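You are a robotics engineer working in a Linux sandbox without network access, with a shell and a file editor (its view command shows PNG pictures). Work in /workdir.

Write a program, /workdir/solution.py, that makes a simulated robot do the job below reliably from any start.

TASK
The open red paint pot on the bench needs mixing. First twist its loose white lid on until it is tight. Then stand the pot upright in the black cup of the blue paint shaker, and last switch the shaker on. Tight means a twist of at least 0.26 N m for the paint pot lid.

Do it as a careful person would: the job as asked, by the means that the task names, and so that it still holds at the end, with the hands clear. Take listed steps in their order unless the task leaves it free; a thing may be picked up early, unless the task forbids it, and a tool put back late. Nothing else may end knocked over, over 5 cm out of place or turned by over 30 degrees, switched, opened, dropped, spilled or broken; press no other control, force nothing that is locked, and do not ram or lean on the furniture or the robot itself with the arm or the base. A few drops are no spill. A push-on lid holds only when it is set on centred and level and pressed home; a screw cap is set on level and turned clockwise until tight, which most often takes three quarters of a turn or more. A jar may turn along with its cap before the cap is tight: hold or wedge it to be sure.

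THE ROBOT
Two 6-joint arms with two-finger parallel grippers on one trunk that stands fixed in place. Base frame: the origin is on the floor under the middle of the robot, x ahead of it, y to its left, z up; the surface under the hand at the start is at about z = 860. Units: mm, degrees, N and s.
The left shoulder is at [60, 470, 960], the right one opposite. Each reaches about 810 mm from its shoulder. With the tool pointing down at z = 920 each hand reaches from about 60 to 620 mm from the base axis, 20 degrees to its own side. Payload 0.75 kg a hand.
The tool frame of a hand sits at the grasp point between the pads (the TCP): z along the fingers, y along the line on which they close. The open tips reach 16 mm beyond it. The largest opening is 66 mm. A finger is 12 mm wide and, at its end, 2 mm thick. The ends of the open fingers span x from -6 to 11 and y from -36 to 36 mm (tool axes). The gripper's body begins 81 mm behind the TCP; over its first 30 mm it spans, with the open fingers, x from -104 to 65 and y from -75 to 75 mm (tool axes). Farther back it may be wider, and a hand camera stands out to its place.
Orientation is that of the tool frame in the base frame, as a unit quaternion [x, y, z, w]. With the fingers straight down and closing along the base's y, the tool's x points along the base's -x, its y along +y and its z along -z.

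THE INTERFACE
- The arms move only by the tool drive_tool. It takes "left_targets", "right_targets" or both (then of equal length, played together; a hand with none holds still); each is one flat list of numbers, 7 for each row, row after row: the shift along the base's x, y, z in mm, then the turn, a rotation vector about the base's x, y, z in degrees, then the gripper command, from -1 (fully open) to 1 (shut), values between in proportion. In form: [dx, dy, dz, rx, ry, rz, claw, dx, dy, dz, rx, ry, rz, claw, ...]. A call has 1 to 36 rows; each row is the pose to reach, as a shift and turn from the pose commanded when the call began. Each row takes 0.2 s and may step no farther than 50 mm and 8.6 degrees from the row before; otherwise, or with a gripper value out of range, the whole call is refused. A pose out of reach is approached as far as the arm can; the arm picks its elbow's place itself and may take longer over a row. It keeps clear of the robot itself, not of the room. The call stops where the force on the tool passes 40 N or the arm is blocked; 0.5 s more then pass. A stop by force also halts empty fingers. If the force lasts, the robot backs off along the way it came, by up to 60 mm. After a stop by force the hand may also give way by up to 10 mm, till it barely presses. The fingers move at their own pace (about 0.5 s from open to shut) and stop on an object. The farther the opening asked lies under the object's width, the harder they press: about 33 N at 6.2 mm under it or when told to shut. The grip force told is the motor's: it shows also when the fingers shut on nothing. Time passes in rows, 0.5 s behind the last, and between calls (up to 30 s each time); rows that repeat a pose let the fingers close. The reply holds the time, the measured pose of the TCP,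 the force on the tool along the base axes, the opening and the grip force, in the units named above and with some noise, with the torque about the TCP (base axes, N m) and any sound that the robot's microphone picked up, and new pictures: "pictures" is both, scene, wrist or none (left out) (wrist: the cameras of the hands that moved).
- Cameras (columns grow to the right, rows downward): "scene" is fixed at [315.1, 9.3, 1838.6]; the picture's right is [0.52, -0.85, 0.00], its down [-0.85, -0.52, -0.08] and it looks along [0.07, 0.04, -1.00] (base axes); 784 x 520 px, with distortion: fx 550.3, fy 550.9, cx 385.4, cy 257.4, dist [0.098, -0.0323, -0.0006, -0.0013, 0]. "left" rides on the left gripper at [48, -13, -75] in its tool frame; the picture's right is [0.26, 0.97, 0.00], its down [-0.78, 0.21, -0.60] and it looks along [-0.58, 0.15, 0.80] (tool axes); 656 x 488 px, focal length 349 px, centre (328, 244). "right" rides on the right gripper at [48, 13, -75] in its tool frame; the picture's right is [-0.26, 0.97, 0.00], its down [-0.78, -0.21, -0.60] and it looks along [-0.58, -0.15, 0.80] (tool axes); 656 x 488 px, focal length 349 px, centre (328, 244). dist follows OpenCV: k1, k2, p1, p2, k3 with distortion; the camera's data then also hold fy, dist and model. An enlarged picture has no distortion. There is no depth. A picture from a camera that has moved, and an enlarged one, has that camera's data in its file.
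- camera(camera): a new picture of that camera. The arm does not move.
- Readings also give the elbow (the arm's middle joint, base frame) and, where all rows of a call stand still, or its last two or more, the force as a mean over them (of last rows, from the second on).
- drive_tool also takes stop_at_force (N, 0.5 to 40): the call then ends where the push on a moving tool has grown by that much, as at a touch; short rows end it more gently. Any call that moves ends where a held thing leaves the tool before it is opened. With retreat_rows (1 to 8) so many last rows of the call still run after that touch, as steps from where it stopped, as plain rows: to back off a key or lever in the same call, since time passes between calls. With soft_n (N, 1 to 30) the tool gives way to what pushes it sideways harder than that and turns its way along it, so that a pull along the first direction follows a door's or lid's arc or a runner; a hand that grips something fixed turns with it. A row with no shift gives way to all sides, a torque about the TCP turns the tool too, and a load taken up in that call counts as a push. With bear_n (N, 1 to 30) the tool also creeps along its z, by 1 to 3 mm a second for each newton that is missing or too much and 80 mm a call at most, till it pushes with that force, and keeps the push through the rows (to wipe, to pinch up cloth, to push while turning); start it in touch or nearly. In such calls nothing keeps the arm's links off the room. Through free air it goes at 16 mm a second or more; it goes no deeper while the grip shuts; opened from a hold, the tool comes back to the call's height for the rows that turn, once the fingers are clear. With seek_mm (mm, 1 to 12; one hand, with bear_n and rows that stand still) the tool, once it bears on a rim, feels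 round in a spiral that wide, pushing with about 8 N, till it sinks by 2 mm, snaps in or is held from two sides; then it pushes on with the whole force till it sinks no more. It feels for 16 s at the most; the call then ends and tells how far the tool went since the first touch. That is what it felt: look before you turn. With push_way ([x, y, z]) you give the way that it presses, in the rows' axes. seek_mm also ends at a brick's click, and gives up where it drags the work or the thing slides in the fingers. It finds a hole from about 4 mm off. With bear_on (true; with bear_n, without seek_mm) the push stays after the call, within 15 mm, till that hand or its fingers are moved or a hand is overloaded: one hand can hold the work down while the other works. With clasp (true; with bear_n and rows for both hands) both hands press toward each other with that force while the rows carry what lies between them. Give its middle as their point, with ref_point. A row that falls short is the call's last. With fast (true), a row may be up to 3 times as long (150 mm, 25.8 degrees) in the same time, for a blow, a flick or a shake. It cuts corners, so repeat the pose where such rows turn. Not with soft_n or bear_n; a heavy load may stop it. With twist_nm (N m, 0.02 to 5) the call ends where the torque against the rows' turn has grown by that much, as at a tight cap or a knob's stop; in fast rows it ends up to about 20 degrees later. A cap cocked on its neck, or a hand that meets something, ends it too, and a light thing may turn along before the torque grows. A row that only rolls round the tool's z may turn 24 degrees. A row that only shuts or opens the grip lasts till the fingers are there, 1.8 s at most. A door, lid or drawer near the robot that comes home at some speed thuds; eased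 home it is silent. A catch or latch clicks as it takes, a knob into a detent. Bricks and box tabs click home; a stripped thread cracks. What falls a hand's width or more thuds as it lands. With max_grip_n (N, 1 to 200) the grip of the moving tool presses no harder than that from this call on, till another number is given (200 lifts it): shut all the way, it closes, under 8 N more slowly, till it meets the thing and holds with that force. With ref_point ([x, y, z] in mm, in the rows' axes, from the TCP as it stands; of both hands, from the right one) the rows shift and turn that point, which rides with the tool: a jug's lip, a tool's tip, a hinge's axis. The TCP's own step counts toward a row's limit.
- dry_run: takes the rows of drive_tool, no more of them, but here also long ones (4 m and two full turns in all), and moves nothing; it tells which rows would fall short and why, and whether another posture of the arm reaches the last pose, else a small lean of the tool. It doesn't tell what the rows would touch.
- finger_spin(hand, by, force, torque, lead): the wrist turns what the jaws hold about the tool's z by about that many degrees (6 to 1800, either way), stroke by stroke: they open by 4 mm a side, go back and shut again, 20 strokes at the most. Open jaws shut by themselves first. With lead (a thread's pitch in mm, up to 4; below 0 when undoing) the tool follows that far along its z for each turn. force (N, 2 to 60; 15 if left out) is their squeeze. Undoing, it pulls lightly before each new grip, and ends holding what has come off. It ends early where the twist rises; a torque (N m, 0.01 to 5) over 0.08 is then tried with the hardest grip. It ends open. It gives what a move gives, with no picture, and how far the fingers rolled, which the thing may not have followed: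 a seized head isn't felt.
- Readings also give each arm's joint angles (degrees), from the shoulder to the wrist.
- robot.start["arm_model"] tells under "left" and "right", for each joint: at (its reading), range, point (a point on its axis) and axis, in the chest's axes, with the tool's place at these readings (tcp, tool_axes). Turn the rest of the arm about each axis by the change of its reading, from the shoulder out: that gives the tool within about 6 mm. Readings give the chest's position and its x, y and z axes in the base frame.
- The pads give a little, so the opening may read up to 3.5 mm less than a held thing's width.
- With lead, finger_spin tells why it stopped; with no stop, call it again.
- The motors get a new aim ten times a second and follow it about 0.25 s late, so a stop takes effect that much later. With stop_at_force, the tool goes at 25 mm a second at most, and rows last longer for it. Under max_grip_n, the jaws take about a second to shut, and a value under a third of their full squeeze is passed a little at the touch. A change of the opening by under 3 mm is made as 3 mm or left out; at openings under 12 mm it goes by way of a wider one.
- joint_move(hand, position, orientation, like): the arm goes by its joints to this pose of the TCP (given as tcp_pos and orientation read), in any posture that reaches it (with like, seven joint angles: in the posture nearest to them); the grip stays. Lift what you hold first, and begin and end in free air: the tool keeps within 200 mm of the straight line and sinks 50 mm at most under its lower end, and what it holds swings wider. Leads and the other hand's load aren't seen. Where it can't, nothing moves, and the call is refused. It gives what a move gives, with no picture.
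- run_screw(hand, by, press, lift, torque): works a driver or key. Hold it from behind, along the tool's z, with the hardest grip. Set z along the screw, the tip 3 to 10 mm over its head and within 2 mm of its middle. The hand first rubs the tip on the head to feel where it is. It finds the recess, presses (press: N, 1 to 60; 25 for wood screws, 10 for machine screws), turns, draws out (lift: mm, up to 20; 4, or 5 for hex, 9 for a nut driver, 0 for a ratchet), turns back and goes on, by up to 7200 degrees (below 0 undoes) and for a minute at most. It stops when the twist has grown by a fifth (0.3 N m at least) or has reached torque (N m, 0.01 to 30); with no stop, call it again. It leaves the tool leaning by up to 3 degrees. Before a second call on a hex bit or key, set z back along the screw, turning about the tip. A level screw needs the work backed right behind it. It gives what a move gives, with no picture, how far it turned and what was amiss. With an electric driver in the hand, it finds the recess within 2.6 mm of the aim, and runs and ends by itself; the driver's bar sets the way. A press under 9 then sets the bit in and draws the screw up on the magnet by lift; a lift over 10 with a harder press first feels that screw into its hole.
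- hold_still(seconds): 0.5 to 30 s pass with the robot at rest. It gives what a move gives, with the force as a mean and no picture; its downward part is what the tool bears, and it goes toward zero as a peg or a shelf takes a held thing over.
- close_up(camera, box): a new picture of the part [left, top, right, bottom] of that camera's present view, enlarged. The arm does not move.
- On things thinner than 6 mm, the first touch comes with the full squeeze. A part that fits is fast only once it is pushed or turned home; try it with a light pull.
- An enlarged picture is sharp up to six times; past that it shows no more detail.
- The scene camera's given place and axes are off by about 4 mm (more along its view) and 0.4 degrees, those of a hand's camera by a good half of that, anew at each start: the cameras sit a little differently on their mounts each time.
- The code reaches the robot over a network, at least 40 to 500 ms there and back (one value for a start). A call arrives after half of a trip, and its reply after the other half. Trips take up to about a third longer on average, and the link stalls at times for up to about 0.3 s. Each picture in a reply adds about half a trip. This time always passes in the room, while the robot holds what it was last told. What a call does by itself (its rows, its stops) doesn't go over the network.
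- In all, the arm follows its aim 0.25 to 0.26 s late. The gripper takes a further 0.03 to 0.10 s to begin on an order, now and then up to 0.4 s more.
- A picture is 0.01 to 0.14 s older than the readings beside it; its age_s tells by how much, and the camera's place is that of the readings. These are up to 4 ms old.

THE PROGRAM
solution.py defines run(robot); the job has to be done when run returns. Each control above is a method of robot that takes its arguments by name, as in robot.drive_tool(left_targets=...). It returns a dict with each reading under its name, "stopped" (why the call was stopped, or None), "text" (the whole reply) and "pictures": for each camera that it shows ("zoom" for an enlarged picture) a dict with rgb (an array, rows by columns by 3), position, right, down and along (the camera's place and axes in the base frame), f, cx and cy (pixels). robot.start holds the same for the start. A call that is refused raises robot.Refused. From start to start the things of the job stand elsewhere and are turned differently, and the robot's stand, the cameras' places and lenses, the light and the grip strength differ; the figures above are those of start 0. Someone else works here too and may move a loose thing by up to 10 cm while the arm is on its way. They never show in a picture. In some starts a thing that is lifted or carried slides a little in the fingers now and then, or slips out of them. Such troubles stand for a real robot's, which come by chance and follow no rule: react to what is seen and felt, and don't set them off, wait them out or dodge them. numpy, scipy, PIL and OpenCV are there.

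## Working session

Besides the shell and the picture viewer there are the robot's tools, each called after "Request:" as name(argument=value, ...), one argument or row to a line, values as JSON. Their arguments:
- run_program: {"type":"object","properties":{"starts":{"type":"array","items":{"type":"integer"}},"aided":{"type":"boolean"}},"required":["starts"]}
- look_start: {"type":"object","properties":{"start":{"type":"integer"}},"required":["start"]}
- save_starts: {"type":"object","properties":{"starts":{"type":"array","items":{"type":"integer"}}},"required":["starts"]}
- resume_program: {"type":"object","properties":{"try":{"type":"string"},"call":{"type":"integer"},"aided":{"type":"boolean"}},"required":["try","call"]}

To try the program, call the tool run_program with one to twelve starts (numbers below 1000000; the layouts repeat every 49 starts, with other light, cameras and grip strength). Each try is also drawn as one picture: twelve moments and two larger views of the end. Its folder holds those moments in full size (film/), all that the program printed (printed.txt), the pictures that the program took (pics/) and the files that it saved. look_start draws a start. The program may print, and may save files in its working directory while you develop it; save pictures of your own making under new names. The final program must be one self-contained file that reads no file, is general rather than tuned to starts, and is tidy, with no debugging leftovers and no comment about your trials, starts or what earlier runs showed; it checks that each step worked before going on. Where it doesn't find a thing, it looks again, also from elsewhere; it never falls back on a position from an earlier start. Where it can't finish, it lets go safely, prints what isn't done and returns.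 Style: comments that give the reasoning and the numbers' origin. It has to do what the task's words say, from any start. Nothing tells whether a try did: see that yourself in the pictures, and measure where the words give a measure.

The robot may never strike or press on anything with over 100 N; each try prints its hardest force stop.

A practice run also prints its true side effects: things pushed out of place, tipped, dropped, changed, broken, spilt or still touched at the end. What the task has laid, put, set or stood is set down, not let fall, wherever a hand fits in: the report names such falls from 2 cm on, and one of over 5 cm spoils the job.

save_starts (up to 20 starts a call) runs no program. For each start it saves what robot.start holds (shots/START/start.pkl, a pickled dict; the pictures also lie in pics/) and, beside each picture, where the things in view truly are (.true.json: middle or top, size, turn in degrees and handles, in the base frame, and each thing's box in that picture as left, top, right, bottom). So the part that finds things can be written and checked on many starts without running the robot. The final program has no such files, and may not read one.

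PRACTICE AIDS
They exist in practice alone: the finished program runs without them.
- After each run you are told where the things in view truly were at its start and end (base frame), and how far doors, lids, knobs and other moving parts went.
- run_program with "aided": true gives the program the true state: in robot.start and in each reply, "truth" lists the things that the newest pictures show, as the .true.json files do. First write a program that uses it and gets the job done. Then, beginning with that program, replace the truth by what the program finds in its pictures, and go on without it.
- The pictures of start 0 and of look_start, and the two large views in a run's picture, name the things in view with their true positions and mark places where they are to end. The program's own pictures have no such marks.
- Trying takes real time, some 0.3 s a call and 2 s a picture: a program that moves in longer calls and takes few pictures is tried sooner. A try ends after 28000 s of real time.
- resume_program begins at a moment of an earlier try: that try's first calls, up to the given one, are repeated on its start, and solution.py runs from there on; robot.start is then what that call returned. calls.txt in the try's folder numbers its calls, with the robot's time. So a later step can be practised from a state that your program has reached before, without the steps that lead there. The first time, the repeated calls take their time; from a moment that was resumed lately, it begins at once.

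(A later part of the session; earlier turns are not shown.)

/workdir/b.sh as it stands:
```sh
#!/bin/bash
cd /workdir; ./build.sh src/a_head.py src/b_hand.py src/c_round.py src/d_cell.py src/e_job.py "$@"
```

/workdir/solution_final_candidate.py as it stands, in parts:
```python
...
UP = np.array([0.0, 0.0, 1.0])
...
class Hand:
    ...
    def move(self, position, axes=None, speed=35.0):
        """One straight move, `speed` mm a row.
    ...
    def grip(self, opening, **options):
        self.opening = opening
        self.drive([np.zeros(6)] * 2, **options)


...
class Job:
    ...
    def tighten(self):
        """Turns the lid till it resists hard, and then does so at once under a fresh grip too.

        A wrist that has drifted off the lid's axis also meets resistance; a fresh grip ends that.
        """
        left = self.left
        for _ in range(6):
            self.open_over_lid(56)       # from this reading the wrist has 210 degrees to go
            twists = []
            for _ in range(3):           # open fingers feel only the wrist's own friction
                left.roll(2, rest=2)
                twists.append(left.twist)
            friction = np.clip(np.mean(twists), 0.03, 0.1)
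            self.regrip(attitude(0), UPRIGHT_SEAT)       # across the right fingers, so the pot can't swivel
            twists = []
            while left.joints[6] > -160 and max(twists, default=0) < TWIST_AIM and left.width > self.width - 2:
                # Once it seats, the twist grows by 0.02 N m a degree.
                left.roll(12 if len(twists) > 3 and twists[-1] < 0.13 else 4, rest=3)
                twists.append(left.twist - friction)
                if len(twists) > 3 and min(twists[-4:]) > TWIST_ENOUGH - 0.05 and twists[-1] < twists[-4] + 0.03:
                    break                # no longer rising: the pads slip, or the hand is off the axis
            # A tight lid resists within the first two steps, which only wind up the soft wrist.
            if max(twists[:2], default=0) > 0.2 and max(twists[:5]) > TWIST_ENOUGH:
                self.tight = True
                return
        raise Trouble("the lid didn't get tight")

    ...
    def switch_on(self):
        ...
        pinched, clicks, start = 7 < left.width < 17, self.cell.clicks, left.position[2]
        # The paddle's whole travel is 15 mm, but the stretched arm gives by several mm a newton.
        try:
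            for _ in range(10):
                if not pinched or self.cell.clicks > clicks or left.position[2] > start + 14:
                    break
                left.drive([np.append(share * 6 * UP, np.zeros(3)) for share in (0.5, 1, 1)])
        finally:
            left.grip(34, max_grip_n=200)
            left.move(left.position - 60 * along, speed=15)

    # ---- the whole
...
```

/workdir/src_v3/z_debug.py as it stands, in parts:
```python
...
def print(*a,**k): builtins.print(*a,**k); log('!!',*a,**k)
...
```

```bash
cd /workdir && cp -r src src_v4 && python3 - <<'EOF'
p='/workdir/src/e_job.py'; s=open(p).read()
old='''            left.grip(34, max_grip_n=200)
            left.move(left.position - 60 * along, speed=15)
'''
new='''            # The fingers' flanks hang as low as a pot's lid here, so open little and leave steeply.
            left.grip(26, max_grip_n=200)
            left.move(left.position - 30 * along + 45 * UP, speed=15)
'''
assert s.count(old)==1; s=s.replace(old,new)
old='''                self.tight = True
                return
'''
new='''                print(f"The lid holds against a twist of {max(twists):.2f} N m.")
                self.tight = True
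                return
'''
assert s.count(old)==1; s=s.replace(old,new)
open(p,'w').write(s)
EOF
./b.sh && diff solution.py solution_final_candidate.py; cp solution.py solution_final_candidate.py
```

```text
1109d1108
<                 print(f"The lid holds against a twist of {max(twists):.2f} N m.")
1194,1196c1193,1194
<             # The fingers' flanks hang as low as a pot's lid here, so open little and leave steeply.
<             left.grip(26, max_grip_n=200)
<             left.move(left.position - 30 * along + 45 * UP, speed=15)
---
>             left.grip(34, max_grip_n=200)
>             left.move(left.position - 60 * along, speed=15)
```

Request:
run_program(
  starts=[358,410,411,412,413,414,415,416,417,418,419,420],
)

```text
start 358: the program ran to its end; ended at 390 s after 268 calls; force stops 0; side effects: none; picture: runs/058_start358/film.png
truly, at the start (base frame, mm): paint pot middle [492.0, 209.0, 882.0], turned -177.0 degrees; paint shaker cup seat top [608.0, -20.0, 930.0], turned -90.0 degrees; paint shaker mode switch middle [530.0, -48.0, 887.0], turned to -0.0 degrees (shut 0.0, open 40.0); paint pot lid middle [415.0, -60.0, 903.0], turned -60.0 degrees; unpainted cat figure middle [350.0, -170.0, 892.0], turned -80.0 degrees; paint pot middle [415.0, -60.0, 882.0], turned -60.0 degrees; unpainted owl figure middle [380.0, 250.0, 894.0], turned -90.0 degrees; paint pot lid middle [480.0, 30.0, 903.0], turned -85.0 degrees; paint pot middle [480.0, 30.0, 882.0], turned -85.0 degrees; bench drill feed lever middle [551.0, 414.0, 1182.0], turned to -0.0 degrees (shut 0.0, open 60.0); paint pot lid middle [450.0, 150.0, 866.0], turned 180.0 degrees; plinth middle [370.0, 400.0, 871.0], turned -90.0 degrees; bench drill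 power switch middle [535.0, 470.0, 1094.0], turned to -0.0 degrees (shut 0.0, open 40.0); paint shaker cup middle [608.0, -20.0, 933.0], slid to -0.0 (shut 0.0, open 4.0); ultrasonic cleaner start key middle [546.0, 145.0, 902.0], slid to -0.0 (shut 0.0, open 3.0); paint shaker middle [600.0, -20.0, 890.0], turned -90.0 degrees
truly, at the end (base frame, mm): paint pot middle [608.0, -24.0, 952.0], turned -11.0 degrees; paint shaker cup seat top [608.0, -21.0, 930.0], turned -90.0 degrees; paint shaker mode switch middle [529.0, -48.0, 899.0], turned to 39.9 degrees (shut 0.0, open 40.0); unpainted cat figure middle [350.0, -170.0, 892.0], turned -80.0 degrees; paint pot lid middle [415.0, -60.0, 903.0], turned -60.0 degrees; bench drill power switch middle [535.0, 470.0, 1094.0], turned to -0.0 degrees (shut 0.0, open 40.0); paint pot middle [415.0, -60.0, 882.0], turned -60.0 degrees; bench drill feed lever middle [551.0, 414.0, 1182.0], turned to -0.0 degrees (shut 0.0, open 60.0); plinth middle [370.0, 480.0, 871.0], turned -90.0 degrees; plinth middle [370.0, 400.0, 871.0], turned -90.0 degrees; filament spool middle [380.0, 635.0, 883.0], turned -40.0 degrees; bench drill quill middle [580.0, 470.0, 1027.0], slid to 0.0 (shut 0.0, open 56.0); paint pot lid middle [480.0, 31.0, 903.0], turned -85.0 degrees; unpainted owl figure middle [380.0, 250.0, 894.0], turned -90.0 degrees; paint pot middle [480.0, 31.0, 882.0], turned -85.0 degrees; bench drill chuck middle [580.0, 470.0, 992.0], turned to -0.0 degrees (shut 0.0, open 360.0)
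truly, parts that move: paint shaker mode switch turns from 0 (shut) to 40 (open) degrees: -0 at the start, -0 to 40 on the way, 39.9 at the end; bench drill feed lever turns from 0 (shut) to 60 (open) degrees: -0 at the start, -0 to -0 on the way, -0 at the end; bench drill power switch turns from 0 (shut) to 40 (open) degrees: -0 at the start, -0 to -0 on the way, -0 at the end; paint shaker cup slides from 0 (shut) to 4 (open) mm: -0 at the start, -0 to 0.1 on the way, 0 at the end; ultrasonic cleaner start key slides from 0 (shut) to 3 (open) mm: -0 at the start, -0 to -0 on the way, -0 at the end; bench drill quill slides from 0 (shut) to 56 (open) mm: 0 at the start, 0 to 0 on the way, 0 at the end; bench drill chuck turns from 0 (shut) to 360 (open) degrees: -0 at the start, -0 to -0 on the way, -0 at the end; bench drill bit slides from 0 (shut) to 14 (open) mm: -0 at the start, -0 to -0 on the way, -0 at the end
The lid holds against a twist of 0.34 N m.
Done: the lid is tight, the pot stands in the cup and the shaker runs.

start 410: the program ran to its end; ended at 406 s after 230 calls; force stops 0; side effects: none; picture: runs/058_start410/film.png
truly, at the start (base frame, mm): paint pot middle [410.0, 103.0, 882.0], turned -32.0 degrees; paint shaker cup seat top [608.0, 30.0, 930.0], turned -90.0 degrees; paint shaker mode switch middle [530.0, 2.0, 887.0], turned to -0.0 degrees (shut 0.0, open 40.0); unpainted cat figure middle [350.0, -120.0, 892.0], turned -80.0 degrees; paint pot lid middle [406.0, -10.0, 903.0], turned -60.0 degrees; unpainted owl figure middle [380.0, 300.0, 894.0], turned -90.0 degrees; paint pot middle [406.0, -10.0, 882.0], turned -60.0 degrees; paint pot lid middle [450.0, 200.0, 866.0], turned 180.0 degrees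; paint pot lid middle [471.0, 80.0, 903.0], turned -85.0 degrees; paint pot middle [471.0, 80.0, 882.0], turned -85.0 degrees; ultrasonic cleaner start key middle [546.0, 195.0, 902.0], slid to -0.0 (shut 0.0, open 3.0); plinth middle [370.0, 450.0, 871.0], turned -90.0 degrees; bench drill feed lever middle [551.0, 464.0, 1182.0], turned to -0.0 degrees (shut 0.0, open 60.0); paint shaker cup middle [608.0, 30.0, 933.0], slid to -0.0 (shut 0.0, open 4.0); paint shaker middle [600.0, 30.0, 890.0], turned -90.0 degrees; cleaner tank middle [665.0, 250.0, 955.0], turned -180.0 degrees
truly, at the end (base frame, mm): paint pot middle [610.0, 30.0, 952.0], turned 144.0 degrees; paint shaker cup seat top [607.0, 32.0, 930.0], turned -91.0 degrees; paint shaker mode switch middle [528.0, 4.0, 899.0], turned to 39.9 degrees (shut 0.0, open 40.0); unpainted cat figure middle [350.0, -120.0, 892.0], turned -80.0 degrees; bench drill feed lever middle [551.0, 464.0, 1182.0], turned to -0.0 degrees (shut 0.0, open 60.0); bench drill power switch middle [535.0, 520.0, 1094.0], turned to -0.0 degrees (shut 0.0, open 40.0); paint pot lid middle [406.0, -10.0, 903.0], turned -60.0 degrees; paint pot middle [406.0, -10.0, 882.0], turned -60.0 degrees; plinth middle [370.0, 450.0, 871.0], turned -90.0 degrees; plinth middle [370.0, 530.0, 871.0], turned -90.0 degrees; unpainted owl figure middle [380.0, 300.0, 894.0], turned -90.0 degrees; bench drill quill middle [580.0, 520.0, 1027.0], slid to 0.0 (shut 0.0, open 56.0); bench drill chuck middle [580.0, 520.0, 992.0], turned to -0.0 degrees (shut 0.0, open 360.0); spray booth turntable middle [560.0, -311.0, 880.0], turned to 0.0 degrees (shut 0.0, open 360.0); filament spool middle [380.0, 685.0, 883.0], turned -40.0 degrees; spray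 booth fan switch middle [435.0, -495.0, 896.0], turned to -0.0 degrees (shut 0.0, open 40.0)
truly, parts that move: paint shaker mode switch turns from 0 (shut) to 40 (open) degrees: -0 at the start, -0 to 40 on the way, 39.9 at the end; ultrasonic cleaner start key slides from 0 (shut) to 3 (open) mm: -0 at the start, -0 to -0 on the way, -0 at the end; bench drill feed lever turns from 0 (shut) to 60 (open) degrees: -0 at the start, -0 to -0 on the way, -0 at the end; paint shaker cup slides from 0 (shut) to 4 (open) mm: -0 at the start, -0 to -0 on the way, 0 at the end; spray booth fan switch turns from 0 (shut) to 40 (open) degrees: -0 at the start, -0 to -0 on the way, -0 at the end; bench drill quill slides from 0 (shut) to 56 (open) mm: 0 at the start, 0 to 0 on the way, 0 at the end; bench drill chuck turns from 0 (shut) to 360 (open) degrees: -0 at the start, -0 to -0 on the way, -0 at the end; spray booth turntable turns from 0 (shut) to 360 (open) degrees: 0 at the start, 0 to 0 on the way, 0 at the end
The lid holds against a twist of 0.41 N m.
Done: the lid is tight, the pot stands in the cup and the shaker runs.

start 411: the program ran to its end; ended at 400 s after 238 calls; force stops 0; side effects: none; picture: runs/058_start411/film.png
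truly, at the start (base frame, mm): paint pot middle [504.0, 183.0, 882.0], turned 24.0 degrees; paint shaker cup seat top [608.0, 80.0, 930.0], turned -90.0 degrees; paint shaker mode switch middle [530.0, 52.0, 887.0], turned to -0.0 degrees (shut 0.0, open 40.0); unpainted owl figure middle [380.0, 350.0, 894.0], turned -90.0 degrees; paint pot lid middle [450.0, 250.0, 866.0], turned 180.0 degrees; sponge middle [350.0, -530.0, 876.0]; spray booth fan switch middle [435.0, -445.0, 896.0], turned to -0.0 degrees (shut 0.0, open 40.0); paint pot lid middle [482.0, 130.0, 903.0], turned -85.0 degrees; ultrasonic cleaner start key middle [546.0, 245.0, 902.0], slid to -0.0 (shut 0.0, open 3.0); paint pot middle [482.0, 130.0, 882.0], turned -85.0 degrees; paint pot lid middle [417.0, 40.0, 903.0], turned -60.0 degrees; plinth middle [370.0, 500.0, 871.0], turned -90.0 degrees; paint pot middle [417.0, 40.0, 882.0], turned -60.0 degrees; bench drill power switch middle [535.0, 570.0, 1094.0], turned to -0.0 degrees (shut 0.0, open 40.0); sanding block middle [540.0, -580.0, 874.0], turned -10.0 degrees; cleaner tank middle [665.0, 300.0, 955.0], turned -180.0 degrees
truly, at the end (base frame, mm): paint pot middle [608.0, 81.0, 952.0], turned -170.0 degrees; paint shaker cup seat top [608.0, 83.0, 930.0], turned -91.0 degrees; paint shaker mode switch middle [529.0, 53.0, 899.0], turned to 39.8 degrees (shut 0.0, open 40.0); unpainted cat figure middle [350.0, -70.0, 892.0], turned -80.0 degrees; bench drill feed lever middle [551.0, 514.0, 1182.0], turned to -0.0 degrees (shut 0.0, open 60.0); bench drill power switch middle [535.0, 570.0, 1094.0], turned to -0.0 degrees (shut 0.0, open 40.0); unpainted owl figure middle [380.0, 350.0, 894.0], turned -90.0 degrees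; plinth middle [370.0, 500.0, 871.0], turned -90.0 degrees; paint pot lid middle [417.0, 40.0, 903.0], turned -60.0 degrees; plinth middle [370.0, 580.0, 871.0], turned -90.0 degrees; spray booth fan switch middle [435.0, -445.0, 896.0], turned to -0.0 degrees (shut 0.0, open 40.0); paint pot middle [417.0, 40.0, 882.0], turned -60.0 degrees; bench drill quill middle [580.0, 570.0, 1027.0], slid to 0.0 (shut 0.0, open 56.0); bench drill chuck middle [580.0, 570.0, 992.0], turned to -0.0 degrees (shut 0.0, open 360.0); sponge middle [350.0, -530.0, 876.0]; filament spool middle [380.0, 735.0, 883.0], turned -40.0 degrees
truly, parts that move: paint shaker mode switch turns from 0 (shut) to 40 (open) degrees: -0 at the start, -0 to 39.8 on the way, 39.8 at the end; spray booth fan switch turns from 0 (shut) to 40 (open) degrees: -0 at the start, -0 to -0 on the way, -0 at the end; ultrasonic cleaner start key slides from 0 (shut) to 3 (open) mm: -0 at the start, -0 to -0 on the way, -0 at the end; bench drill power switch turns from 0 (shut) to 40 (open) degrees: -0 at the start, -0 to -0 on the way, -0 at the end; bench drill chuck turns from 0 (shut) to 360 (open) degrees: -0 at the start, -0 to -0 on the way, -0 at the end; paint shaker cup slides from 0 (shut) to 4 (open) mm: -0 at the start, -0 to 0.1 on the way, 0 at the end; spray booth turntable turns from 0 (shut) to 360 (open) degrees: 0 at the start, 0 to 0 on the way, 0 at the end; figure bench second top drawer slides from 0 (shut) to 400 (open) mm: 0 at the start, 0 to 0 on the way, 0 at the end
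The lid holds against a twist of 0.36 N m.
Done: the lid is tight, the pot stands in the cup and the shaker runs.

start 412: the program ran to its end; ended at 345 s after 238 calls; force stops 0; side effects: none; picture: runs/058_start412/film.png
truly, at the start (base frame, mm): paint pot middle [375.0, 216.0, 882.0], turned -102.0 degrees; paint shaker cup seat top [608.0, 30.0, 930.0], turned -90.0 degrees; paint shaker mode switch middle [530.0, 2.0, 887.0], turned to -0.0 degrees (shut 0.0, open 40.0); paint pot lid middle [365.0, -38.0, 903.0], turned -60.0 degrees; unpainted owl figure middle [380.0, 300.0, 894.0], turned -90.0 degrees; paint pot middle [365.0, -38.0, 882.0], turned -60.0 degrees; unpainted cat figure middle [350.0, -120.0, 892.0], turned -80.0 degrees; paint pot lid middle [430.0, 52.0, 903.0], turned -85.0 degrees; plinth middle [370.0, 450.0, 871.0], turned -90.0 degrees; paint pot middle [430.0, 52.0, 882.0], turned -85.0 degrees; paint pot lid middle [450.0, 200.0, 866.0], turned 180.0 degrees; bench drill quill middle [580.0, 520.0, 1027.0], slid to 0.0 (shut 0.0, open 56.0); plinth middle [370.0, 530.0, 871.0], turned -90.0 degrees; ultrasonic cleaner start key middle [546.0, 195.0, 902.0], slid to -0.0 (shut 0.0, open 3.0); bench drill chuck middle [580.0, 520.0, 992.0], turned to -0.0 degrees (shut 0.0, open 360.0); bench drill bit middle [580.0, 520.0, 962.0], slid to -0.0 (shut 0.0, open 14.0)
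truly, at the end (base frame, mm): paint pot middle [606.0, 29.0, 952.0], turned 70.0 degrees; paint shaker cup seat top [608.0, 27.0, 930.0], turned -90.0 degrees; paint shaker mode switch middle [529.0, 2.0, 899.0], turned to 39.9 degrees (shut 0.0, open 40.0); unpainted cat figure middle [350.0, -120.0, 892.0], turned -80.0 degrees; paint pot lid middle [365.0, -38.0, 903.0], turned -60.0 degrees; paint pot middle [365.0, -38.0, 882.0], turned -60.0 degrees; bench drill power switch middle [535.0, 520.0, 1094.0], turned to -0.0 degrees (shut 0.0, open 40.0); plinth middle [370.0, 450.0, 871.0], turned -90.0 degrees; plinth middle [370.0, 530.0, 871.0], turned -90.0 degrees; unpainted owl figure middle [380.0, 300.0, 894.0], turned -90.0 degrees; paint pot lid middle [430.0, 52.0, 903.0], turned -85.0 degrees; bench drill quill middle [580.0, 520.0, 1027.0], slid to 0.0 (shut 0.0, open 56.0); paint pot middle [430.0, 52.0, 882.0], turned -85.0 degrees; bench drill chuck middle [580.0, 520.0, 992.0], turned to -0.0 degrees (shut 0.0, open 360.0); filament spool middle [380.0, 685.0, 883.0], turned -40.0 degrees; spray booth fan switch middle [434.0, -495.0, 896.0], turned to -0.0 degrees (shut 0.0, open 40.0)
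truly, parts that move: paint shaker mode switch turns from 0 (shut) to 40 (open) degrees: -0 at the start, -0 to 39.9 on the way, 39.9 at the end; bench drill quill slides from 0 (shut) to 56 (open) mm: 0 at the start, 0 to 0 on the way, 0 at the end; ultrasonic cleaner start key slides from 0 (shut) to 3 (open) mm: -0 at the start, -0 to -0 on the way, -0 at the end; bench drill chuck turns from 0 (shut) to 360 (open) degrees: -0 at the start, -0 to -0 on the way, -0 at the end; bench drill bit slides from 0 (shut) to 14 (open) mm: -0 at the start, -0 to -0 on the way, -0 at the end; spray booth fan switch turns from 0 (shut) to 40 (open) degrees: -0 at the start, -0 to -0 on the way, -0 at the end; paint shaker cup slides from 0 (shut) to 4 (open) mm: -0 at the start, -0 to -0 on the way, 0 at the end; spray booth turntable turns from 0 (shut) to 360 (open) degrees: 0 at the start, 0 to 0 on the way, 0 at the end
The lid holds against a twist of 0.39 N m.
Done: the lid is tight, the pot stands in the cup and the shaker runs.

start 413: the program ran to its end; ended at 344 s after 238 calls; force stops 0; side effects: none; picture: runs/058_start413/film.png
truly, at the start (base frame, mm): paint pot middle [503.0, 160.0, 882.0], turned -133.0 degrees; paint shaker cup seat top [608.0, 30.0, 930.0], turned -90.0 degrees; paint shaker mode switch middle [530.0, 2.0, 887.0], turned to -0.0 degrees (shut 0.0, open 40.0); unpainted cat figure middle [350.0, -120.0, 892.0], turned -80.0 degrees; paint pot lid middle [415.0, -10.0, 903.0], turned -60.0 degrees; unpainted owl figure middle [380.0, 300.0, 894.0], turned -90.0 degrees; paint pot middle [415.0, -10.0, 882.0], turned -60.0 degrees; paint pot lid middle [450.0, 200.0, 866.0], turned 180.0 degrees; paint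 pot lid middle [480.0, 80.0, 903.0], turned -85.0 degrees; paint pot middle [480.0, 80.0, 882.0], turned -85.0 degrees; ultrasonic cleaner start key middle [546.0, 195.0, 902.0], slid to -0.0 (shut 0.0, open 3.0); plinth middle [370.0, 450.0, 871.0], turned -90.0 degrees; paint shaker cup middle [608.0, 30.0, 933.0], slid to -0.0 (shut 0.0, open 4.0); bench drill feed lever middle [552.0, 464.0, 1182.0], turned to -0.0 degrees (shut 0.0, open 60.0); paint shaker middle [600.0, 30.0, 890.0], turned -90.0 degrees; cleaner tank middle [665.0, 250.0, 955.0], turned 180.0 degrees
truly, at the end (base frame, mm): paint pot middle [608.0, 27.0, 952.0], turned 32.0 degrees; paint shaker cup seat top [607.0, 28.0, 930.0], turned -91.0 degrees; paint shaker mode switch middle [528.0, 4.0, 899.0], turned to 39.9 degrees (shut 0.0, open 40.0); unpainted cat figure middle [350.0, -120.0, 892.0], turned -80.0 degrees; bench drill feed lever middle [552.0, 464.0, 1182.0], turned to -0.0 degrees (shut 0.0, open 60.0); bench drill power switch middle [535.0, 520.0, 1094.0], turned to -0.0 degrees (shut 0.0, open 40.0); paint pot lid middle [415.0, -10.0, 903.0], turned -60.0 degrees; paint pot middle [415.0, -10.0, 882.0], turned -60.0 degrees; plinth middle [370.0, 450.0, 871.0], turned -90.0 degrees; plinth middle [370.0, 530.0, 871.0], turned -90.0 degrees; unpainted owl figure middle [380.0, 300.0, 894.0], turned -90.0 degrees; bench drill quill middle [580.0, 520.0, 1027.0], slid to 0.0 (shut 0.0, open 56.0); bench drill chuck middle [580.0, 520.0, 992.0], turned to -0.0 degrees (shut 0.0, open 360.0); filament spool middle [380.0, 685.0, 883.0], turned -40.0 degrees; bench drill bit middle [580.0, 520.0, 962.0], slid to -0.0 (shut 0.0, open 14.0); paint pot lid middle [480.0, 80.0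, 903.0], turned -85.0 degrees
truly, parts that move: paint shaker mode switch turns from 0 (shut) to 40 (open) degrees: -0 at the start, -0 to 40 on the way, 39.9 at the end; ultrasonic cleaner start key slides from 0 (shut) to 3 (open) mm: -0 at the start, -0 to -0 on the way, -0 at the end; paint shaker cup slides from 0 (shut) to 4 (open) mm: -0 at the start, -0 to 0.1 on the way, -0 at the end; bench drill feed lever turns from 0 (shut) to 60 (open) degrees: -0 at the start, -0 to -0 on the way, -0 at the end; bench drill power switch turns from 0 (shut) to 40 (open) degrees: -0 at the start, -0 to -0 on the way, -0 at the end; bench drill quill slides from 0 (shut) to 56 (open) mm: 0 at the start, 0 to 0 on the way, 0 at the end; bench drill chuck turns from 0 (shut) to 360 (open) degrees: -0 at the start, -0 to -0 on the way, -0 at the end; bench drill bit slides from 0 (shut) to 14 (open) mm: -0 at the start, -0 to -0 on the way, -0 at the end
The lid holds against a twist of 0.43 N m.
Done: the lid is tight, the pot stands in the cup and the shaker runs.

start 414: the program ran to its end; ended at 384 s after 225 calls; force stops 0; side effects: none; picture: runs/058_start414/film.png
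truly, at the start (base frame, mm): paint pot middle [306.0, 233.0, 882.0], turned -118.0 degrees; paint shaker cup seat top [608.0, -20.0, 930.0], turned -90.0 degrees; paint shaker mode switch middle [530.0, -48.0, 887.0], turned to -0.0 degrees (shut 0.0, open 40.0); paint pot lid middle [365.0, -3.0, 903.0], turned -60.0 degrees; paint pot middle [365.0, -3.0, 882.0], turned -60.0 degrees; unpainted cat figure middle [350.0, -170.0, 892.0], turned -80.0 degrees; unpainted owl figure middle [380.0, 250.0, 894.0], turned -90.0 degrees; paint pot lid middle [430.0, 87.0, 903.0], turned -85.0 degrees; paint pot middle [430.0, 87.0, 882.0], turned -85.0 degrees; paint pot lid middle [450.0, 150.0, 866.0], turned 180.0 degrees; bench drill feed lever middle [551.0, 414.0, 1182.0], turned to -0.0 degrees (shut 0.0, open 60.0); plinth middle [370.0, 400.0, 871.0], turned -90.0 degrees; bench drill power switch middle [535.0, 470.0, 1094.0], turned to -0.0 degrees (shut 0.0, open 40.0); ultrasonic cleaner start key middle [546.0, 145.0, 902.0], slid to -0.0 (shut 0.0, open 3.0); paint shaker cup middle [608.0, -20.0, 933.0], slid to -0.0 (shut 0.0, open 4.0); paint shaker middle [600.0, -20.0, 890.0], turned -90.0 degrees
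truly, at the end (base frame, mm): paint pot middle [607.0, -21.0, 952.0], turned 57.0 degrees; paint shaker cup seat top [607.0, -21.0, 930.0], turned -91.0 degrees; paint shaker mode switch middle [529.0, -47.0, 899.0], turned to 39.9 degrees (shut 0.0, open 40.0); unpainted cat figure middle [350.0, -170.0, 892.0], turned -80.0 degrees; paint pot lid middle [365.0, -3.0, 903.0], turned -60.0 degrees; bench drill power switch middle [535.0, 470.0, 1094.0], turned to -0.0 degrees (shut 0.0, open 40.0); bench drill feed lever middle [551.0, 414.0, 1182.0], turned to -0.0 degrees (shut 0.0, open 60.0); paint pot middle [365.0, -3.0, 882.0], turned -60.0 degrees; plinth middle [370.0, 480.0, 871.0], turned -90.0 degrees; plinth middle [370.0, 400.0, 871.0], turned -90.0 degrees; bench drill quill middle [580.0, 470.0, 1027.0], slid to 0.0 (shut 0.0, open 56.0); filament spool middle [380.0, 635.0, 883.0], turned -40.0 degrees; bench drill chuck middle [580.0, 470.0, 992.0], turned to -0.0 degrees (shut 0.0, open 360.0); paint pot lid middle [430.0, 87.0, 903.0], turned -85.0 degrees; unpainted owl figure middle [380.0, 250.0, 894.0], turned -90.0 degrees; paint pot lid middle [607.0, -21.0, 973.0], turned 90.0 degrees
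truly, parts that move: paint shaker mode switch turns from 0 (shut) to 40 (open) degrees: -0 at the start, -0 to 40 on the way, 39.9 at the end; bench drill feed lever turns from 0 (shut) to 60 (open) degrees: -0 at the start, -0 to -0 on the way, -0 at the end; bench drill power switch turns from 0 (shut) to 40 (open) degrees: -0 at the start, -0 to -0 on the way, -0 at the end; ultrasonic cleaner start key slides from 0 (shut) to 3 (open) mm: -0 at the start, -0 to -0 on the way, -0 at the end; paint shaker cup slides from 0 (shut) to 4 (open) mm: -0 at the start, -0 to -0 on the way, -0 at the end; spray booth fan switch turns from 0 (shut) to 40 (open) degrees: -0 at the start, -0 to -0 on the way, -0 at the end; bench drill quill slides from 0 (shut) to 56 (open) mm: 0 at the start, 0 to 0 on the way, 0 at the end; bench drill chuck turns from 0 (shut) to 360 (open) degrees: -0 at the start, -0 to -0 on the way, -0 at the end
The lid holds against a twist of 0.34 N m.
Done: the lid is tight, the pot stands in the cup and the shaker runs.

start 415: the program ran to its end; ended at 328 s after 223 calls; force stops 0; side effects: none; picture: runs/058_start415/film.png
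truly, at the start (base frame, mm): paint pot middle [344.0, 129.0, 882.0], turned -18.0 degrees; paint shaker cup seat top [608.0, -20.0, 930.0], turned -90.0 degrees; paint shaker mode switch middle [530.0, -48.0, 887.0], turned to -0.0 degrees (shut 0.0, open 40.0); paint pot lid middle [365.0, -93.0, 903.0], turned -60.0 degrees; unpainted owl figure middle [380.0, 250.0, 894.0], turned -90.0 degrees; paint pot middle [365.0, -93.0, 882.0], turned -60.0 degrees; unpainted cat figure middle [350.0, -170.0, 892.0], turned -80.0 degrees; paint pot lid middle [430.0, -3.0, 903.0], turned -85.0 degrees; paint pot middle [430.0, -3.0, 882.0], turned -85.0 degrees; paint pot lid middle [450.0, 150.0, 866.0], turned 180.0 degrees; plinth middle [370.0, 400.0, 871.0], turned -90.0 degrees; ultrasonic cleaner start key middle [546.0, 145.0, 902.0], slid to -0.0 (shut 0.0, open 3.0); bench drill feed lever middle [551.0, 414.0, 1182.0], turned to -0.0 degrees (shut 0.0, open 60.0); bench drill power switch middle [535.0, 470.0, 1094.0], turned to -0.0 degrees (shut 0.0, open 40.0); plinth middle [370.0, 480.0, 871.0], turned -90.0 degrees; paint shaker cup middle [608.0, -20.0, 933.0], slid to -0.0 (shut 0.0, open 4.0)
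truly, at the end (base frame, mm): paint pot middle [608.0, -21.0, 952.0], turned 169.0 degrees; paint shaker cup seat top [608.0, -23.0, 930.0], turned -91.0 degrees; paint shaker mode switch middle [529.0, -47.0, 899.0], turned to 39.9 degrees (shut 0.0, open 40.0); unpainted cat figure middle [350.0, -170.0, 892.0], turned -80.0 degrees; paint pot lid middle [365.0, -93.0, 903.0], turned -60.0 degrees; paint pot middle [365.0, -93.0, 882.0], turned -60.0 degrees; bench drill power switch middle [535.0, 470.0, 1094.0], turned to -0.0 degrees (shut 0.0, open 40.0); bench drill feed lever middle [551.0, 414.0, 1182.0], turned to -0.0 degrees (shut 0.0, open 60.0); paint pot lid middle [430.0, -3.0, 903.0], turned -85.0 degrees; paint pot middle [430.0, -3.0, 882.0], turned -85.0 degrees; plinth middle [370.0, 480.0, 871.0], turned -90.0 degrees; plinth middle [370.0, 400.0, 871.0], turned -90.0 degrees; bench drill quill middle [580.0, 470.0, 1027.0], slid to 0.0 (shut 0.0, open 56.0); filament spool middle [380.0, 635.0, 883.0], turned -40.0 degrees; unpainted owl figure middle [380.0, 250.0, 894.0], turned -90.0 degrees; bench drill chuck middle [580.0, 470.0, 992.0], turned to -0.0 degrees (shut 0.0, open 360.0)
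truly, parts that move: paint shaker mode switch turns from 0 (shut) to 40 (open) degrees: -0 at the start, -0 to 40 on the way, 39.9 at the end; ultrasonic cleaner start key slides from 0 (shut) to 3 (open) mm: -0 at the start, -0 to -0 on the way, -0 at the end; bench drill feed lever turns from 0 (shut) to 60 (open) degrees: -0 at the start, -0 to -0 on the way, -0 at the end; bench drill power switch turns from 0 (shut) to 40 (open) degrees: -0 at the start, -0 to -0 on the way, -0 at the end; paint shaker cup slides from 0 (shut) to 4 (open) mm: -0 at the start, -0 to 0.2 on the way, 0.2 at the end; spray booth fan switch turns from 0 (shut) to 40 (open) degrees: -0 at the start, -0 to -0 on the way, -0 at the end; bench drill quill slides from 0 (shut) to 56 (open) mm: 0 at the start, 0 to 0 on the way, 0 at the end; bench drill chuck turns from 0 (shut) to 360 (open) degrees: -0 at the start, -0 to -0 on the way, -0 at the end
The lid holds against a twist of 0.35 N m.
Done: the lid is tight, the pot stands in the cup and the shaker runs.

start 416: the program ran to its end; ended at 326 s after 237 calls; force stops 0; side effects: none; picture: runs/058_start416/film.png
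truly, at the start (base frame, mm): paint pot middle [309.0, 185.0, 882.0], turned 145.0 degrees; paint shaker cup seat top [608.0, -20.0, 930.0], turned -90.0 degrees; paint shaker mode switch middle [530.0, -48.0, 887.0], turned to -0.0 degrees (shut 0.0, open 40.0); paint pot lid middle [365.0, -24.0, 903.0], turned -60.0 degrees; unpainted owl figure middle [380.0, 250.0, 894.0], turned -90.0 degrees; paint pot middle [365.0, -24.0, 882.0], turned -60.0 degrees; unpainted cat figure middle [350.0, -170.0, 892.0], turned -80.0 degrees; paint pot lid middle [430.0, 66.0, 903.0], turned -85.0 degrees; paint pot lid middle [450.0, 150.0, 866.0], turned 180.0 degrees; paint pot middle [430.0, 66.0, 882.0], turned -85.0 degrees; plinth middle [370.0, 400.0, 871.0], turned -90.0 degrees; ultrasonic cleaner start key middle [546.0, 145.0, 902.0], slid to -0.0 (shut 0.0, open 3.0); bench drill feed lever middle [551.0, 414.0, 1182.0], turned to -0.0 degrees (shut 0.0, open 60.0); paint shaker cup middle [608.0, -20.0, 933.0], slid to -0.0 (shut 0.0, open 4.0); plinth middle [370.0, 480.0, 871.0], turned -90.0 degrees; paint shaker middle [600.0, -20.0, 890.0], turned -90.0 degrees
truly, at the end (base frame, mm): paint pot middle [608.0, -14.0, 952.0], turned -31.0 degrees; paint shaker cup seat top [607.0, -17.0, 930.0], turned -91.0 degrees; paint shaker mode switch middle [529.0, -47.0, 899.0], turned to 39.9 degrees (shut 0.0, open 40.0); unpainted cat figure middle [350.0, -170.0, 892.0], turned -80.0 degrees; paint pot lid middle [365.0, -24.0, 903.0], turned -60.0 degrees; bench drill power switch middle [535.0, 470.0, 1094.0], turned to -0.0 degrees (shut 0.0, open 40.0); bench drill feed lever middle [551.0, 414.0, 1182.0], turned to -0.0 degrees (shut 0.0, open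 60.0); paint pot middle [365.0, -24.0, 882.0], turned -60.0 degrees; plinth middle [370.0, 480.0, 871.0], turned -90.0 degrees; plinth middle [370.0, 400.0, 871.0], turned -90.0 degrees; bench drill quill middle [580.0, 470.0, 1027.0], slid to 0.0 (shut 0.0, open 56.0); filament spool middle [380.0, 635.0, 883.0], turned -40.0 degrees; paint pot lid middle [430.0, 66.0, 903.0], turned -85.0 degrees; unpainted owl figure middle [380.0, 250.0, 894.0], turned -90.0 degrees; bench drill chuck middle [580.0, 470.0, 992.0], turned to -0.0 degrees (shut 0.0, open 360.0); paint pot middle [430.0, 66.0, 882.0], turned -85.0 degrees
truly, parts that move: paint shaker mode switch turns from 0 (shut) to 40 (open) degrees: -0 at the start, -0 to 40 on the way, 39.9 at the end; ultrasonic cleaner start key slides from 0 (shut) to 3 (open) mm: -0 at the start, -0 to -0 on the way, -0 at the end; bench drill feed lever turns from 0 (shut) to 60 (open) degrees: -0 at the start, -0 to -0 on the way, -0 at the end; paint shaker cup slides from 0 (shut) to 4 (open) mm: -0 at the start, -0 to 0.1 on the way, 0 at the end; spray booth fan switch turns from 0 (shut) to 40 (open) degrees: -0 at the start, -0 to -0 on the way, -0 at the end; spray booth turntable turns from 0 (shut) to 360 (open) degrees: 0 at the start, 0 to 0 on the way, 0 at the end; paint shaker shaft slides from -3 (shut) to 3 (open) mm: 0 at the start, -2.7 to 2.9 on the way, 0.3 at the end; bench drill quill slides from 0 (shut) to 56 (open) mm: 0 at the start, 0 to 0 on the way, 0 at the end
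The lid holds against a twist of 0.43 N m.
Done: the lid is tight, the pot stands in the cup and the shaker runs.

start 417: the program ran to its end; ended at 328 s after 238 calls; force stops 0; side effects: none; picture: runs/058_start417/film.png
truly, at the start (base frame, mm): paint pot middle [503.0, 133.0, 882.0], turned -18.0 degrees; paint shaker cup seat top [658.0, 30.0, 930.0], turned -90.0 degrees; paint shaker mode switch middle [580.0, 2.0, 887.0], turned to -0.0 degrees (shut 0.0, open 40.0); paint pot lid middle [415.0, -58.0, 903.0], turned -60.0 degrees; unpainted cat figure middle [400.0, -120.0, 892.0], turned -80.0 degrees; paint pot middle [415.0, -58.0, 882.0], turned -60.0 degrees; unpainted owl figure middle [430.0, 300.0, 894.0], turned -90.0 degrees; paint pot lid middle [480.0, 32.0, 903.0], turned -85.0 degrees; paint pot lid middle [500.0, 200.0, 866.0], turned 180.0 degrees; paint pot middle [480.0, 32.0, 882.0], turned -85.0 degrees; ultrasonic cleaner start key middle [596.0, 195.0, 902.0], slid to -0.0 (shut 0.0, open 3.0); plinth middle [420.0, 450.0, 871.0], turned -90.0 degrees; paint shaker cup middle [658.0, 30.0, 933.0], slid to -0.0 (shut 0.0, open 4.0); paint shaker middle [650.0, 30.0, 890.0], turned -90.0 degrees; cleaner tank middle [715.0, 250.0, 955.0], turned -180.0 degrees; plinth middle [420.0, 530.0, 871.0], turned -90.0 degrees
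truly, at the end (base frame, mm): paint pot middle [657.0, 29.0, 952.0], turned 4.0 degrees; paint shaker cup seat top [658.0, 27.0, 930.0], turned -90.0 degrees; paint shaker mode switch middle [580.0, 1.0, 899.0], turned to 39.9 degrees (shut 0.0, open 40.0); unpainted cat figure middle [400.0, -120.0, 892.0], turned -80.0 degrees; paint pot lid middle [415.0, -58.0, 903.0], turned -60.0 degrees; paint pot middle [415.0, -58.0, 882.0], turned -60.0 degrees; bench drill power switch middle [585.0, 520.0, 1094.0], turned to -0.0 degrees (shut 0.0, open 40.0); plinth middle [420.0, 450.0, 871.0], turned -90.0 degrees; plinth middle [420.0, 530.0, 871.0], turned -90.0 degrees; unpainted owl figure middle [430.0, 300.0, 894.0], turned -90.0 degrees; paint pot lid middle [480.0, 32.0, 903.0], turned -85.0 degrees; paint pot middle [480.0, 32.0, 882.0], turned -85.0 degrees; filament spool middle [430.0, 685.0, 883.0], turned -40.0 degrees; bench drill quill middle [630.0, 520.0, 1027.0], slid to 0.0 (shut 0.0, open 56.0); bench drill chuck middle [630.0, 520.0, 992.0], turned to -0.0 degrees (shut 0.0, open 360.0)
truly, parts that move: paint shaker mode switch turns from 0 (shut) to 40 (open) degrees: -0 at the start, -0 to 40 on the way, 39.9 at the end; ultrasonic cleaner start key slides from 0 (shut) to 3 (open) mm: -0 at the start, -0 to -0 on the way, -0 at the end; paint shaker cup slides from 0 (shut) to 4 (open) mm: -0 at the start, -0 to 0.1 on the way, -0 at the end; spray booth turntable turns from 0 (shut) to 360 (open) degrees: 0 at the start, 0 to 0 on the way, 0 at the end; paint shaker shaft slides from -3 (shut) to 3 (open) mm: 0 at the start, -1.9 to 3 on the way, -1.9 at the end; spray booth fan switch turns from 0 (shut) to 40 (open) degrees: -0 at the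 start, -0 to -0 on the way, -0 at the end; bench drill quill slides from 0 (shut) to 56 (open) mm: 0 at the start, 0 to 0 on the way, 0 at the end; bench drill chuck turns from 0 (shut) to 360 (open) degrees: -0 at the start, -0 to -0 on the way, -0 at the end
The lid holds against a twist of 0.37 N m.
Done: the lid is tight, the pot stands in the cup and the shaker runs.

start 418: the program ran to its end; ended at 342 s after 251 calls; force stops 0; side effects: none; picture: runs/058_start418/film.png
truly, at the start (base frame, mm): paint pot middle [328.0, 106.0, 882.0], turned 19.0 degrees; paint shaker cup seat top [608.0, -20.0, 930.0], turned -90.0 degrees; paint shaker mode switch middle [530.0, -48.0, 887.0], turned to -0.0 degrees (shut 0.0, open 40.0); paint pot lid middle [365.0, -96.0, 903.0], turned -60.0 degrees; unpainted owl figure middle [380.0, 250.0, 894.0], turned -90.0 degrees; paint pot middle [365.0, -96.0, 882.0], turned -60.0 degrees; unpainted cat figure middle [350.0, -170.0, 892.0], turned -80.0 degrees; paint pot lid middle [430.0, -6.0, 903.0], turned -85.0 degrees; paint pot middle [430.0, -6.0, 882.0], turned -85.0 degrees; paint pot lid middle [450.0, 150.0, 866.0], turned 180.0 degrees; ultrasonic cleaner start key middle [546.0, 145.0, 902.0], slid to -0.0 (shut 0.0, open 3.0); plinth middle [370.0, 400.0, 871.0], turned -90.0 degrees; paint shaker cup middle [608.0, -20.0, 933.0], slid to -0.0 (shut 0.0, open 4.0); plinth middle [370.0, 480.0, 871.0], turned -90.0 degrees; paint shaker middle [600.0, -20.0, 890.0], turned -90.0 degrees; cleaner tank middle [665.0, 200.0, 955.0], turned 180.0 degrees
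truly, at the end (base frame, mm): paint pot middle [608.0, -20.0, 952.0], turned -154.0 degrees; paint shaker cup seat top [608.0, -17.0, 930.0], turned -91.0 degrees; paint shaker mode switch middle [529.0, -47.0, 899.0], turned to 39.9 degrees (shut 0.0, open 40.0); unpainted cat figure middle [350.0, -170.0, 892.0], turned -80.0 degrees; paint pot lid middle [365.0, -96.0, 903.0], turned -60.0 degrees; paint pot middle [365.0, -96.0, 882.0], turned -60.0 degrees; bench drill power switch middle [535.0, 470.0, 1094.0], turned to -0.0 degrees (shut 0.0, open 40.0); paint pot lid middle [430.0, -6.0, 903.0], turned -85.0 degrees; plinth middle [370.0, 480.0, 871.0], turned -90.0 degrees; paint pot middle [430.0, -6.0, 882.0], turned -85.0 degrees; plinth middle [370.0, 400.0, 871.0], turned -90.0 degrees; bench drill quill middle [580.0, 470.0, 1027.0], slid to 0.0 (shut 0.0, open 56.0); filament spool middle [380.0, 635.0, 883.0], turned -40.0 degrees; unpainted owl figure middle [380.0, 250.0, 894.0], turned -90.0 degrees; bench drill chuck middle [580.0, 470.0, 992.0], turned to -0.0 degrees (shut 0.0, open 360.0); paint pot lid middle [608.0, -20.0, 973.0], turned 80.0 degrees
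truly, parts that move: paint shaker mode switch turns from 0 (shut) to 40 (open) degrees: -0 at the start, -0 to 40 on the way, 39.9 at the end; ultrasonic cleaner start key slides from 0 (shut) to 3 (open) mm: -0 at the start, -0 to -0 on the way, -0 at the end; paint shaker cup slides from 0 (shut) to 4 (open) mm: -0 at the start, -0 to 0.2 on the way, 0.2 at the end; spray booth fan switch turns from 0 (shut) to 40 (open) degrees: -0 at the start, -0 to -0 on the way, -0 at the end; bench drill quill slides from 0 (shut) to 56 (open) mm: 0 at the start, 0 to 0 on the way, 0 at the end; spray booth turntable turns from 0 (shut) to 360 (open) degrees: 0 at the start, 0 to 0 on the way, 0 at the end; paint shaker shaft slides from -3 (shut) to 3 (open) mm: 0 at the start, -3 to 3 on the way, -3 at the end; bench drill chuck turns from 0 (shut) to 360 (open) degrees: -0 at the start, -0 to -0 on the way, -0 at the end
The lid holds against a twist of 0.41 N m.
Done: the lid is tight, the pot stands in the cup and the shaker runs.

start 419: the program ran to its end; ended at 391 s after 248 calls; force stops 0; side effects: none; picture: runs/058_start419/film.png
truly, at the start (base frame, mm): paint pot middle [377.0, 245.0, 882.0], turned -16.0 degrees; paint shaker cup seat top [658.0, 30.0, 930.0], turned -90.0 degrees; paint shaker mode switch middle [580.0, 2.0, 887.0], turned to -0.0 degrees (shut 0.0, open 40.0); unpainted owl figure middle [430.0, 300.0, 894.0], turned -90.0 degrees; sponge middle [400.0, -580.0, 876.0]; spray booth fan switch middle [485.0, -495.0, 896.0], turned to -0.0 degrees (shut 0.0, open 40.0); bench drill feed lever middle [601.0, 464.0, 1182.0], turned to -0.0 degrees (shut 0.0, open 60.0); paint pot lid middle [480.0, 123.0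, 903.0], turned -85.0 degrees; plinth middle [420.0, 450.0, 871.0], turned -90.0 degrees; paint pot lid middle [500.0, 200.0, 866.0], turned 180.0 degrees; paint pot middle [480.0, 123.0, 882.0], turned -85.0 degrees; paint pot lid middle [415.0, 33.0, 903.0], turned -60.0 degrees; paint pot middle [415.0, 33.0, 882.0], turned -60.0 degrees; ultrasonic cleaner start key middle [596.0, 195.0, 902.0], slid to -0.0 (shut 0.0, open 3.0); plinth middle [420.0, 530.0, 871.0], turned -90.0 degrees; bench drill quill middle [630.0, 520.0, 1027.0], slid to 0.0 (shut 0.0, open 56.0)
truly, at the end (base frame, mm): paint pot middle [658.0, 37.0, 952.0], turned 158.0 degrees; paint shaker cup seat top [657.0, 34.0, 930.0], turned -91.0 degrees; paint shaker mode switch middle [578.0, 4.0, 899.0], turned to 39.9 degrees (shut 0.0, open 40.0); unpainted cat figure middle [400.0, -120.0, 892.0], turned -80.0 degrees; paint pot lid middle [415.0, 33.0, 903.0], turned -60.0 degrees; bench drill power switch middle [585.0, 520.0, 1094.0], turned to -0.0 degrees (shut 0.0, open 40.0); plinth middle [420.0, 450.0, 871.0], turned -90.0 degrees; paint pot middle [415.0, 33.0, 882.0], turned -60.0 degrees; plinth middle [420.0, 530.0, 871.0], turned -90.0 degrees; unpainted owl figure middle [430.0, 300.0, 894.0], turned -90.0 degrees; filament spool middle [430.0, 685.0, 883.0], turned -40.0 degrees; bench drill quill middle [630.0, 520.0, 1027.0], slid to 0.0 (shut 0.0, open 56.0); spray booth fan switch middle [485.0, -495.0, 896.0], turned to -0.0 degrees (shut 0.0, open 40.0); bench drill chuck middle [630.0, 520.0, 992.0], turned to -0.0 degrees (shut 0.0, open 360.0); paint pot lid middle [480.0, 123.0, 903.0], turned -85.0 degrees; paint pot middle [480.0, 123.0, 882.0], turned -85.0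 degrees
truly, parts that move: paint shaker mode switch turns from 0 (shut) to 40 (open) degrees: -0 at the start, -0 to 40 on the way, 39.9 at the end; spray booth fan switch turns from 0 (shut) to 40 (open) degrees: -0 at the start, -0 to -0 on the way, -0 at the end; bench drill feed lever turns from 0 (shut) to 60 (open) degrees: -0 at the start, -0 to -0 on the way, -0 at the end; ultrasonic cleaner start key slides from 0 (shut) to 3 (open) mm: -0 at the start, -0 to -0 on the way, -0 at the end; bench drill quill slides from 0 (shut) to 56 (open) mm: 0 at the start, 0 to 0 on the way, 0 at the end; bench drill chuck turns from 0 (shut) to 360 (open) degrees: -0 at the start, -0 to -0 on the way, -0 at the end; bench drill bit slides from 0 (shut) to 14 (open) mm: -0 at the start, -0 to -0 on the way, -0 at the end; paint shaker cup slides from 0 (shut) to 4 (open) mm: -0 at the start, -0 to 0.2 on the way, 0.2 at the end
The lid holds against a twist of 0.49 N m.
Done: the lid is tight, the pot stands in the cup and the shaker runs.

start 420: the program ran to its end; ended at 405 s after 229 calls; force stops 1, the hardest at 40 N; side effects: none; picture: runs/058_start420/film.png
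truly, at the start (base frame, mm): paint pot middle [395.0, 243.0, 882.0], turned -176.0 degrees; paint shaker cup seat top [658.0, 30.0, 930.0], turned -90.0 degrees; paint shaker mode switch middle [580.0, 2.0, 887.0], turned to -0.0 degrees (shut 0.0, open 40.0); unpainted cat figure middle [400.0, -120.0, 892.0], turned -80.0 degrees; paint pot lid middle [415.0, 40.0, 903.0], turned -60.0 degrees; unpainted owl figure middle [430.0, 300.0, 894.0], turned -90.0 degrees; paint pot middle [415.0, 40.0, 882.0], turned -60.0 degrees; paint pot lid middle [480.0, 130.0, 903.0], turned -85.0 degrees; plinth middle [420.0, 450.0, 871.0], turned -90.0 degrees; paint pot lid middle [500.0, 200.0, 866.0], turned 180.0 degrees; paint pot middle [480.0, 130.0, 882.0], turned -85.0 degrees; plinth middle [420.0, 530.0, 871.0], turned -90.0 degrees; ultrasonic cleaner start key middle [596.0, 195.0, 902.0], slid to -0.0 (shut 0.0, open 3.0); bench drill quill middle [630.0, 520.0, 1027.0], slid to 0.0 (shut 0.0, open 56.0); paint shaker cup middle [658.0, 30.0, 933.0], slid to -0.0 (shut 0.0, open 4.0); bench drill chuck middle [630.0, 520.0, 992.0], turned to -0.0 degrees (shut 0.0, open 360.0)
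truly, at the end (base frame, mm): paint pot middle [655.0, 25.0, 952.0], turned -8.0 degrees; paint shaker cup seat top [658.0, 28.0, 930.0], turned -90.0 degrees; paint shaker mode switch middle [579.0, 3.0, 899.0], turned to 39.9 degrees (shut 0.0, open 40.0); unpainted cat figure middle [400.0, -120.0, 892.0], turned -80.0 degrees; plinth middle [420.0, 450.0, 871.0], turned -90.0 degrees; bench drill power switch middle [585.0, 520.0, 1094.0], turned to -0.0 degrees (shut 0.0, open 40.0); plinth middle [420.0, 530.0, 871.0], turned -90.0 degrees; paint pot lid middle [415.0, 40.0, 903.0], turned -60.0 degrees; unpainted owl figure middle [430.0, 300.0, 894.0], turned -90.0 degrees; paint pot middle [415.0, 40.0, 882.0], turned -60.0 degrees; filament spool middle [430.0, 685.0, 883.0], turned -40.0 degrees; bench drill quill middle [630.0, 520.0, 1027.0], slid to 0.0 (shut 0.0, open 56.0); bench drill chuck middle [630.0, 520.0, 992.0], turned to -0.0 degrees (shut 0.0, open 360.0); spray booth fan switch middle [484.0, -495.0, 896.0], turned to -0.0 degrees (shut 0.0, open 40.0); paint pot lid middle [480.0, 130.0, 903.0], turned -85.0 degrees
truly, parts that move: paint shaker mode switch turns from 0 (shut) to 40 (open) degrees: -0 at the start, -0 to 40 on the way, 39.9 at the end; ultrasonic cleaner start key slides from 0 (shut) to 3 (open) mm: -0 at the start, -0 to -0 on the way, -0 at the end; bench drill quill slides from 0 (shut) to 56 (open) mm: 0 at the start, 0 to 0 on the way, 0 at the end; paint shaker cup slides from 0 (shut) to 4 (open) mm: -0 at the start, -0 to 0.1 on the way, 0.1 at the end; bench drill chuck turns from 0 (shut) to 360 (open) degrees: -0 at the start, -0 to -0 on the way, -0 at the end; spray booth fan switch turns from 0 (shut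) to 40 (open) degrees: -0 at the start, -0 to -0 on the way, -0 at the end; bench drill bit slides from 0 (shut) to 14 (open) mm: -0 at the start, -0 to -0 on the way, -0 at the end; spray booth turntable turns from 0 (shut) to 360 (open) degrees: 0 at the start, 0 to 0 on the way, 0 at the end
The lid holds against a twist of 0.42 N m.
Trouble: stopped in row 8 (left hand): the force on the tool passed its limit at 40 N (the readings are from after the stop); the commanded pose is now the measured one.
Done: the lid is tight, the pot stands in the cup and the shaker runs.
```

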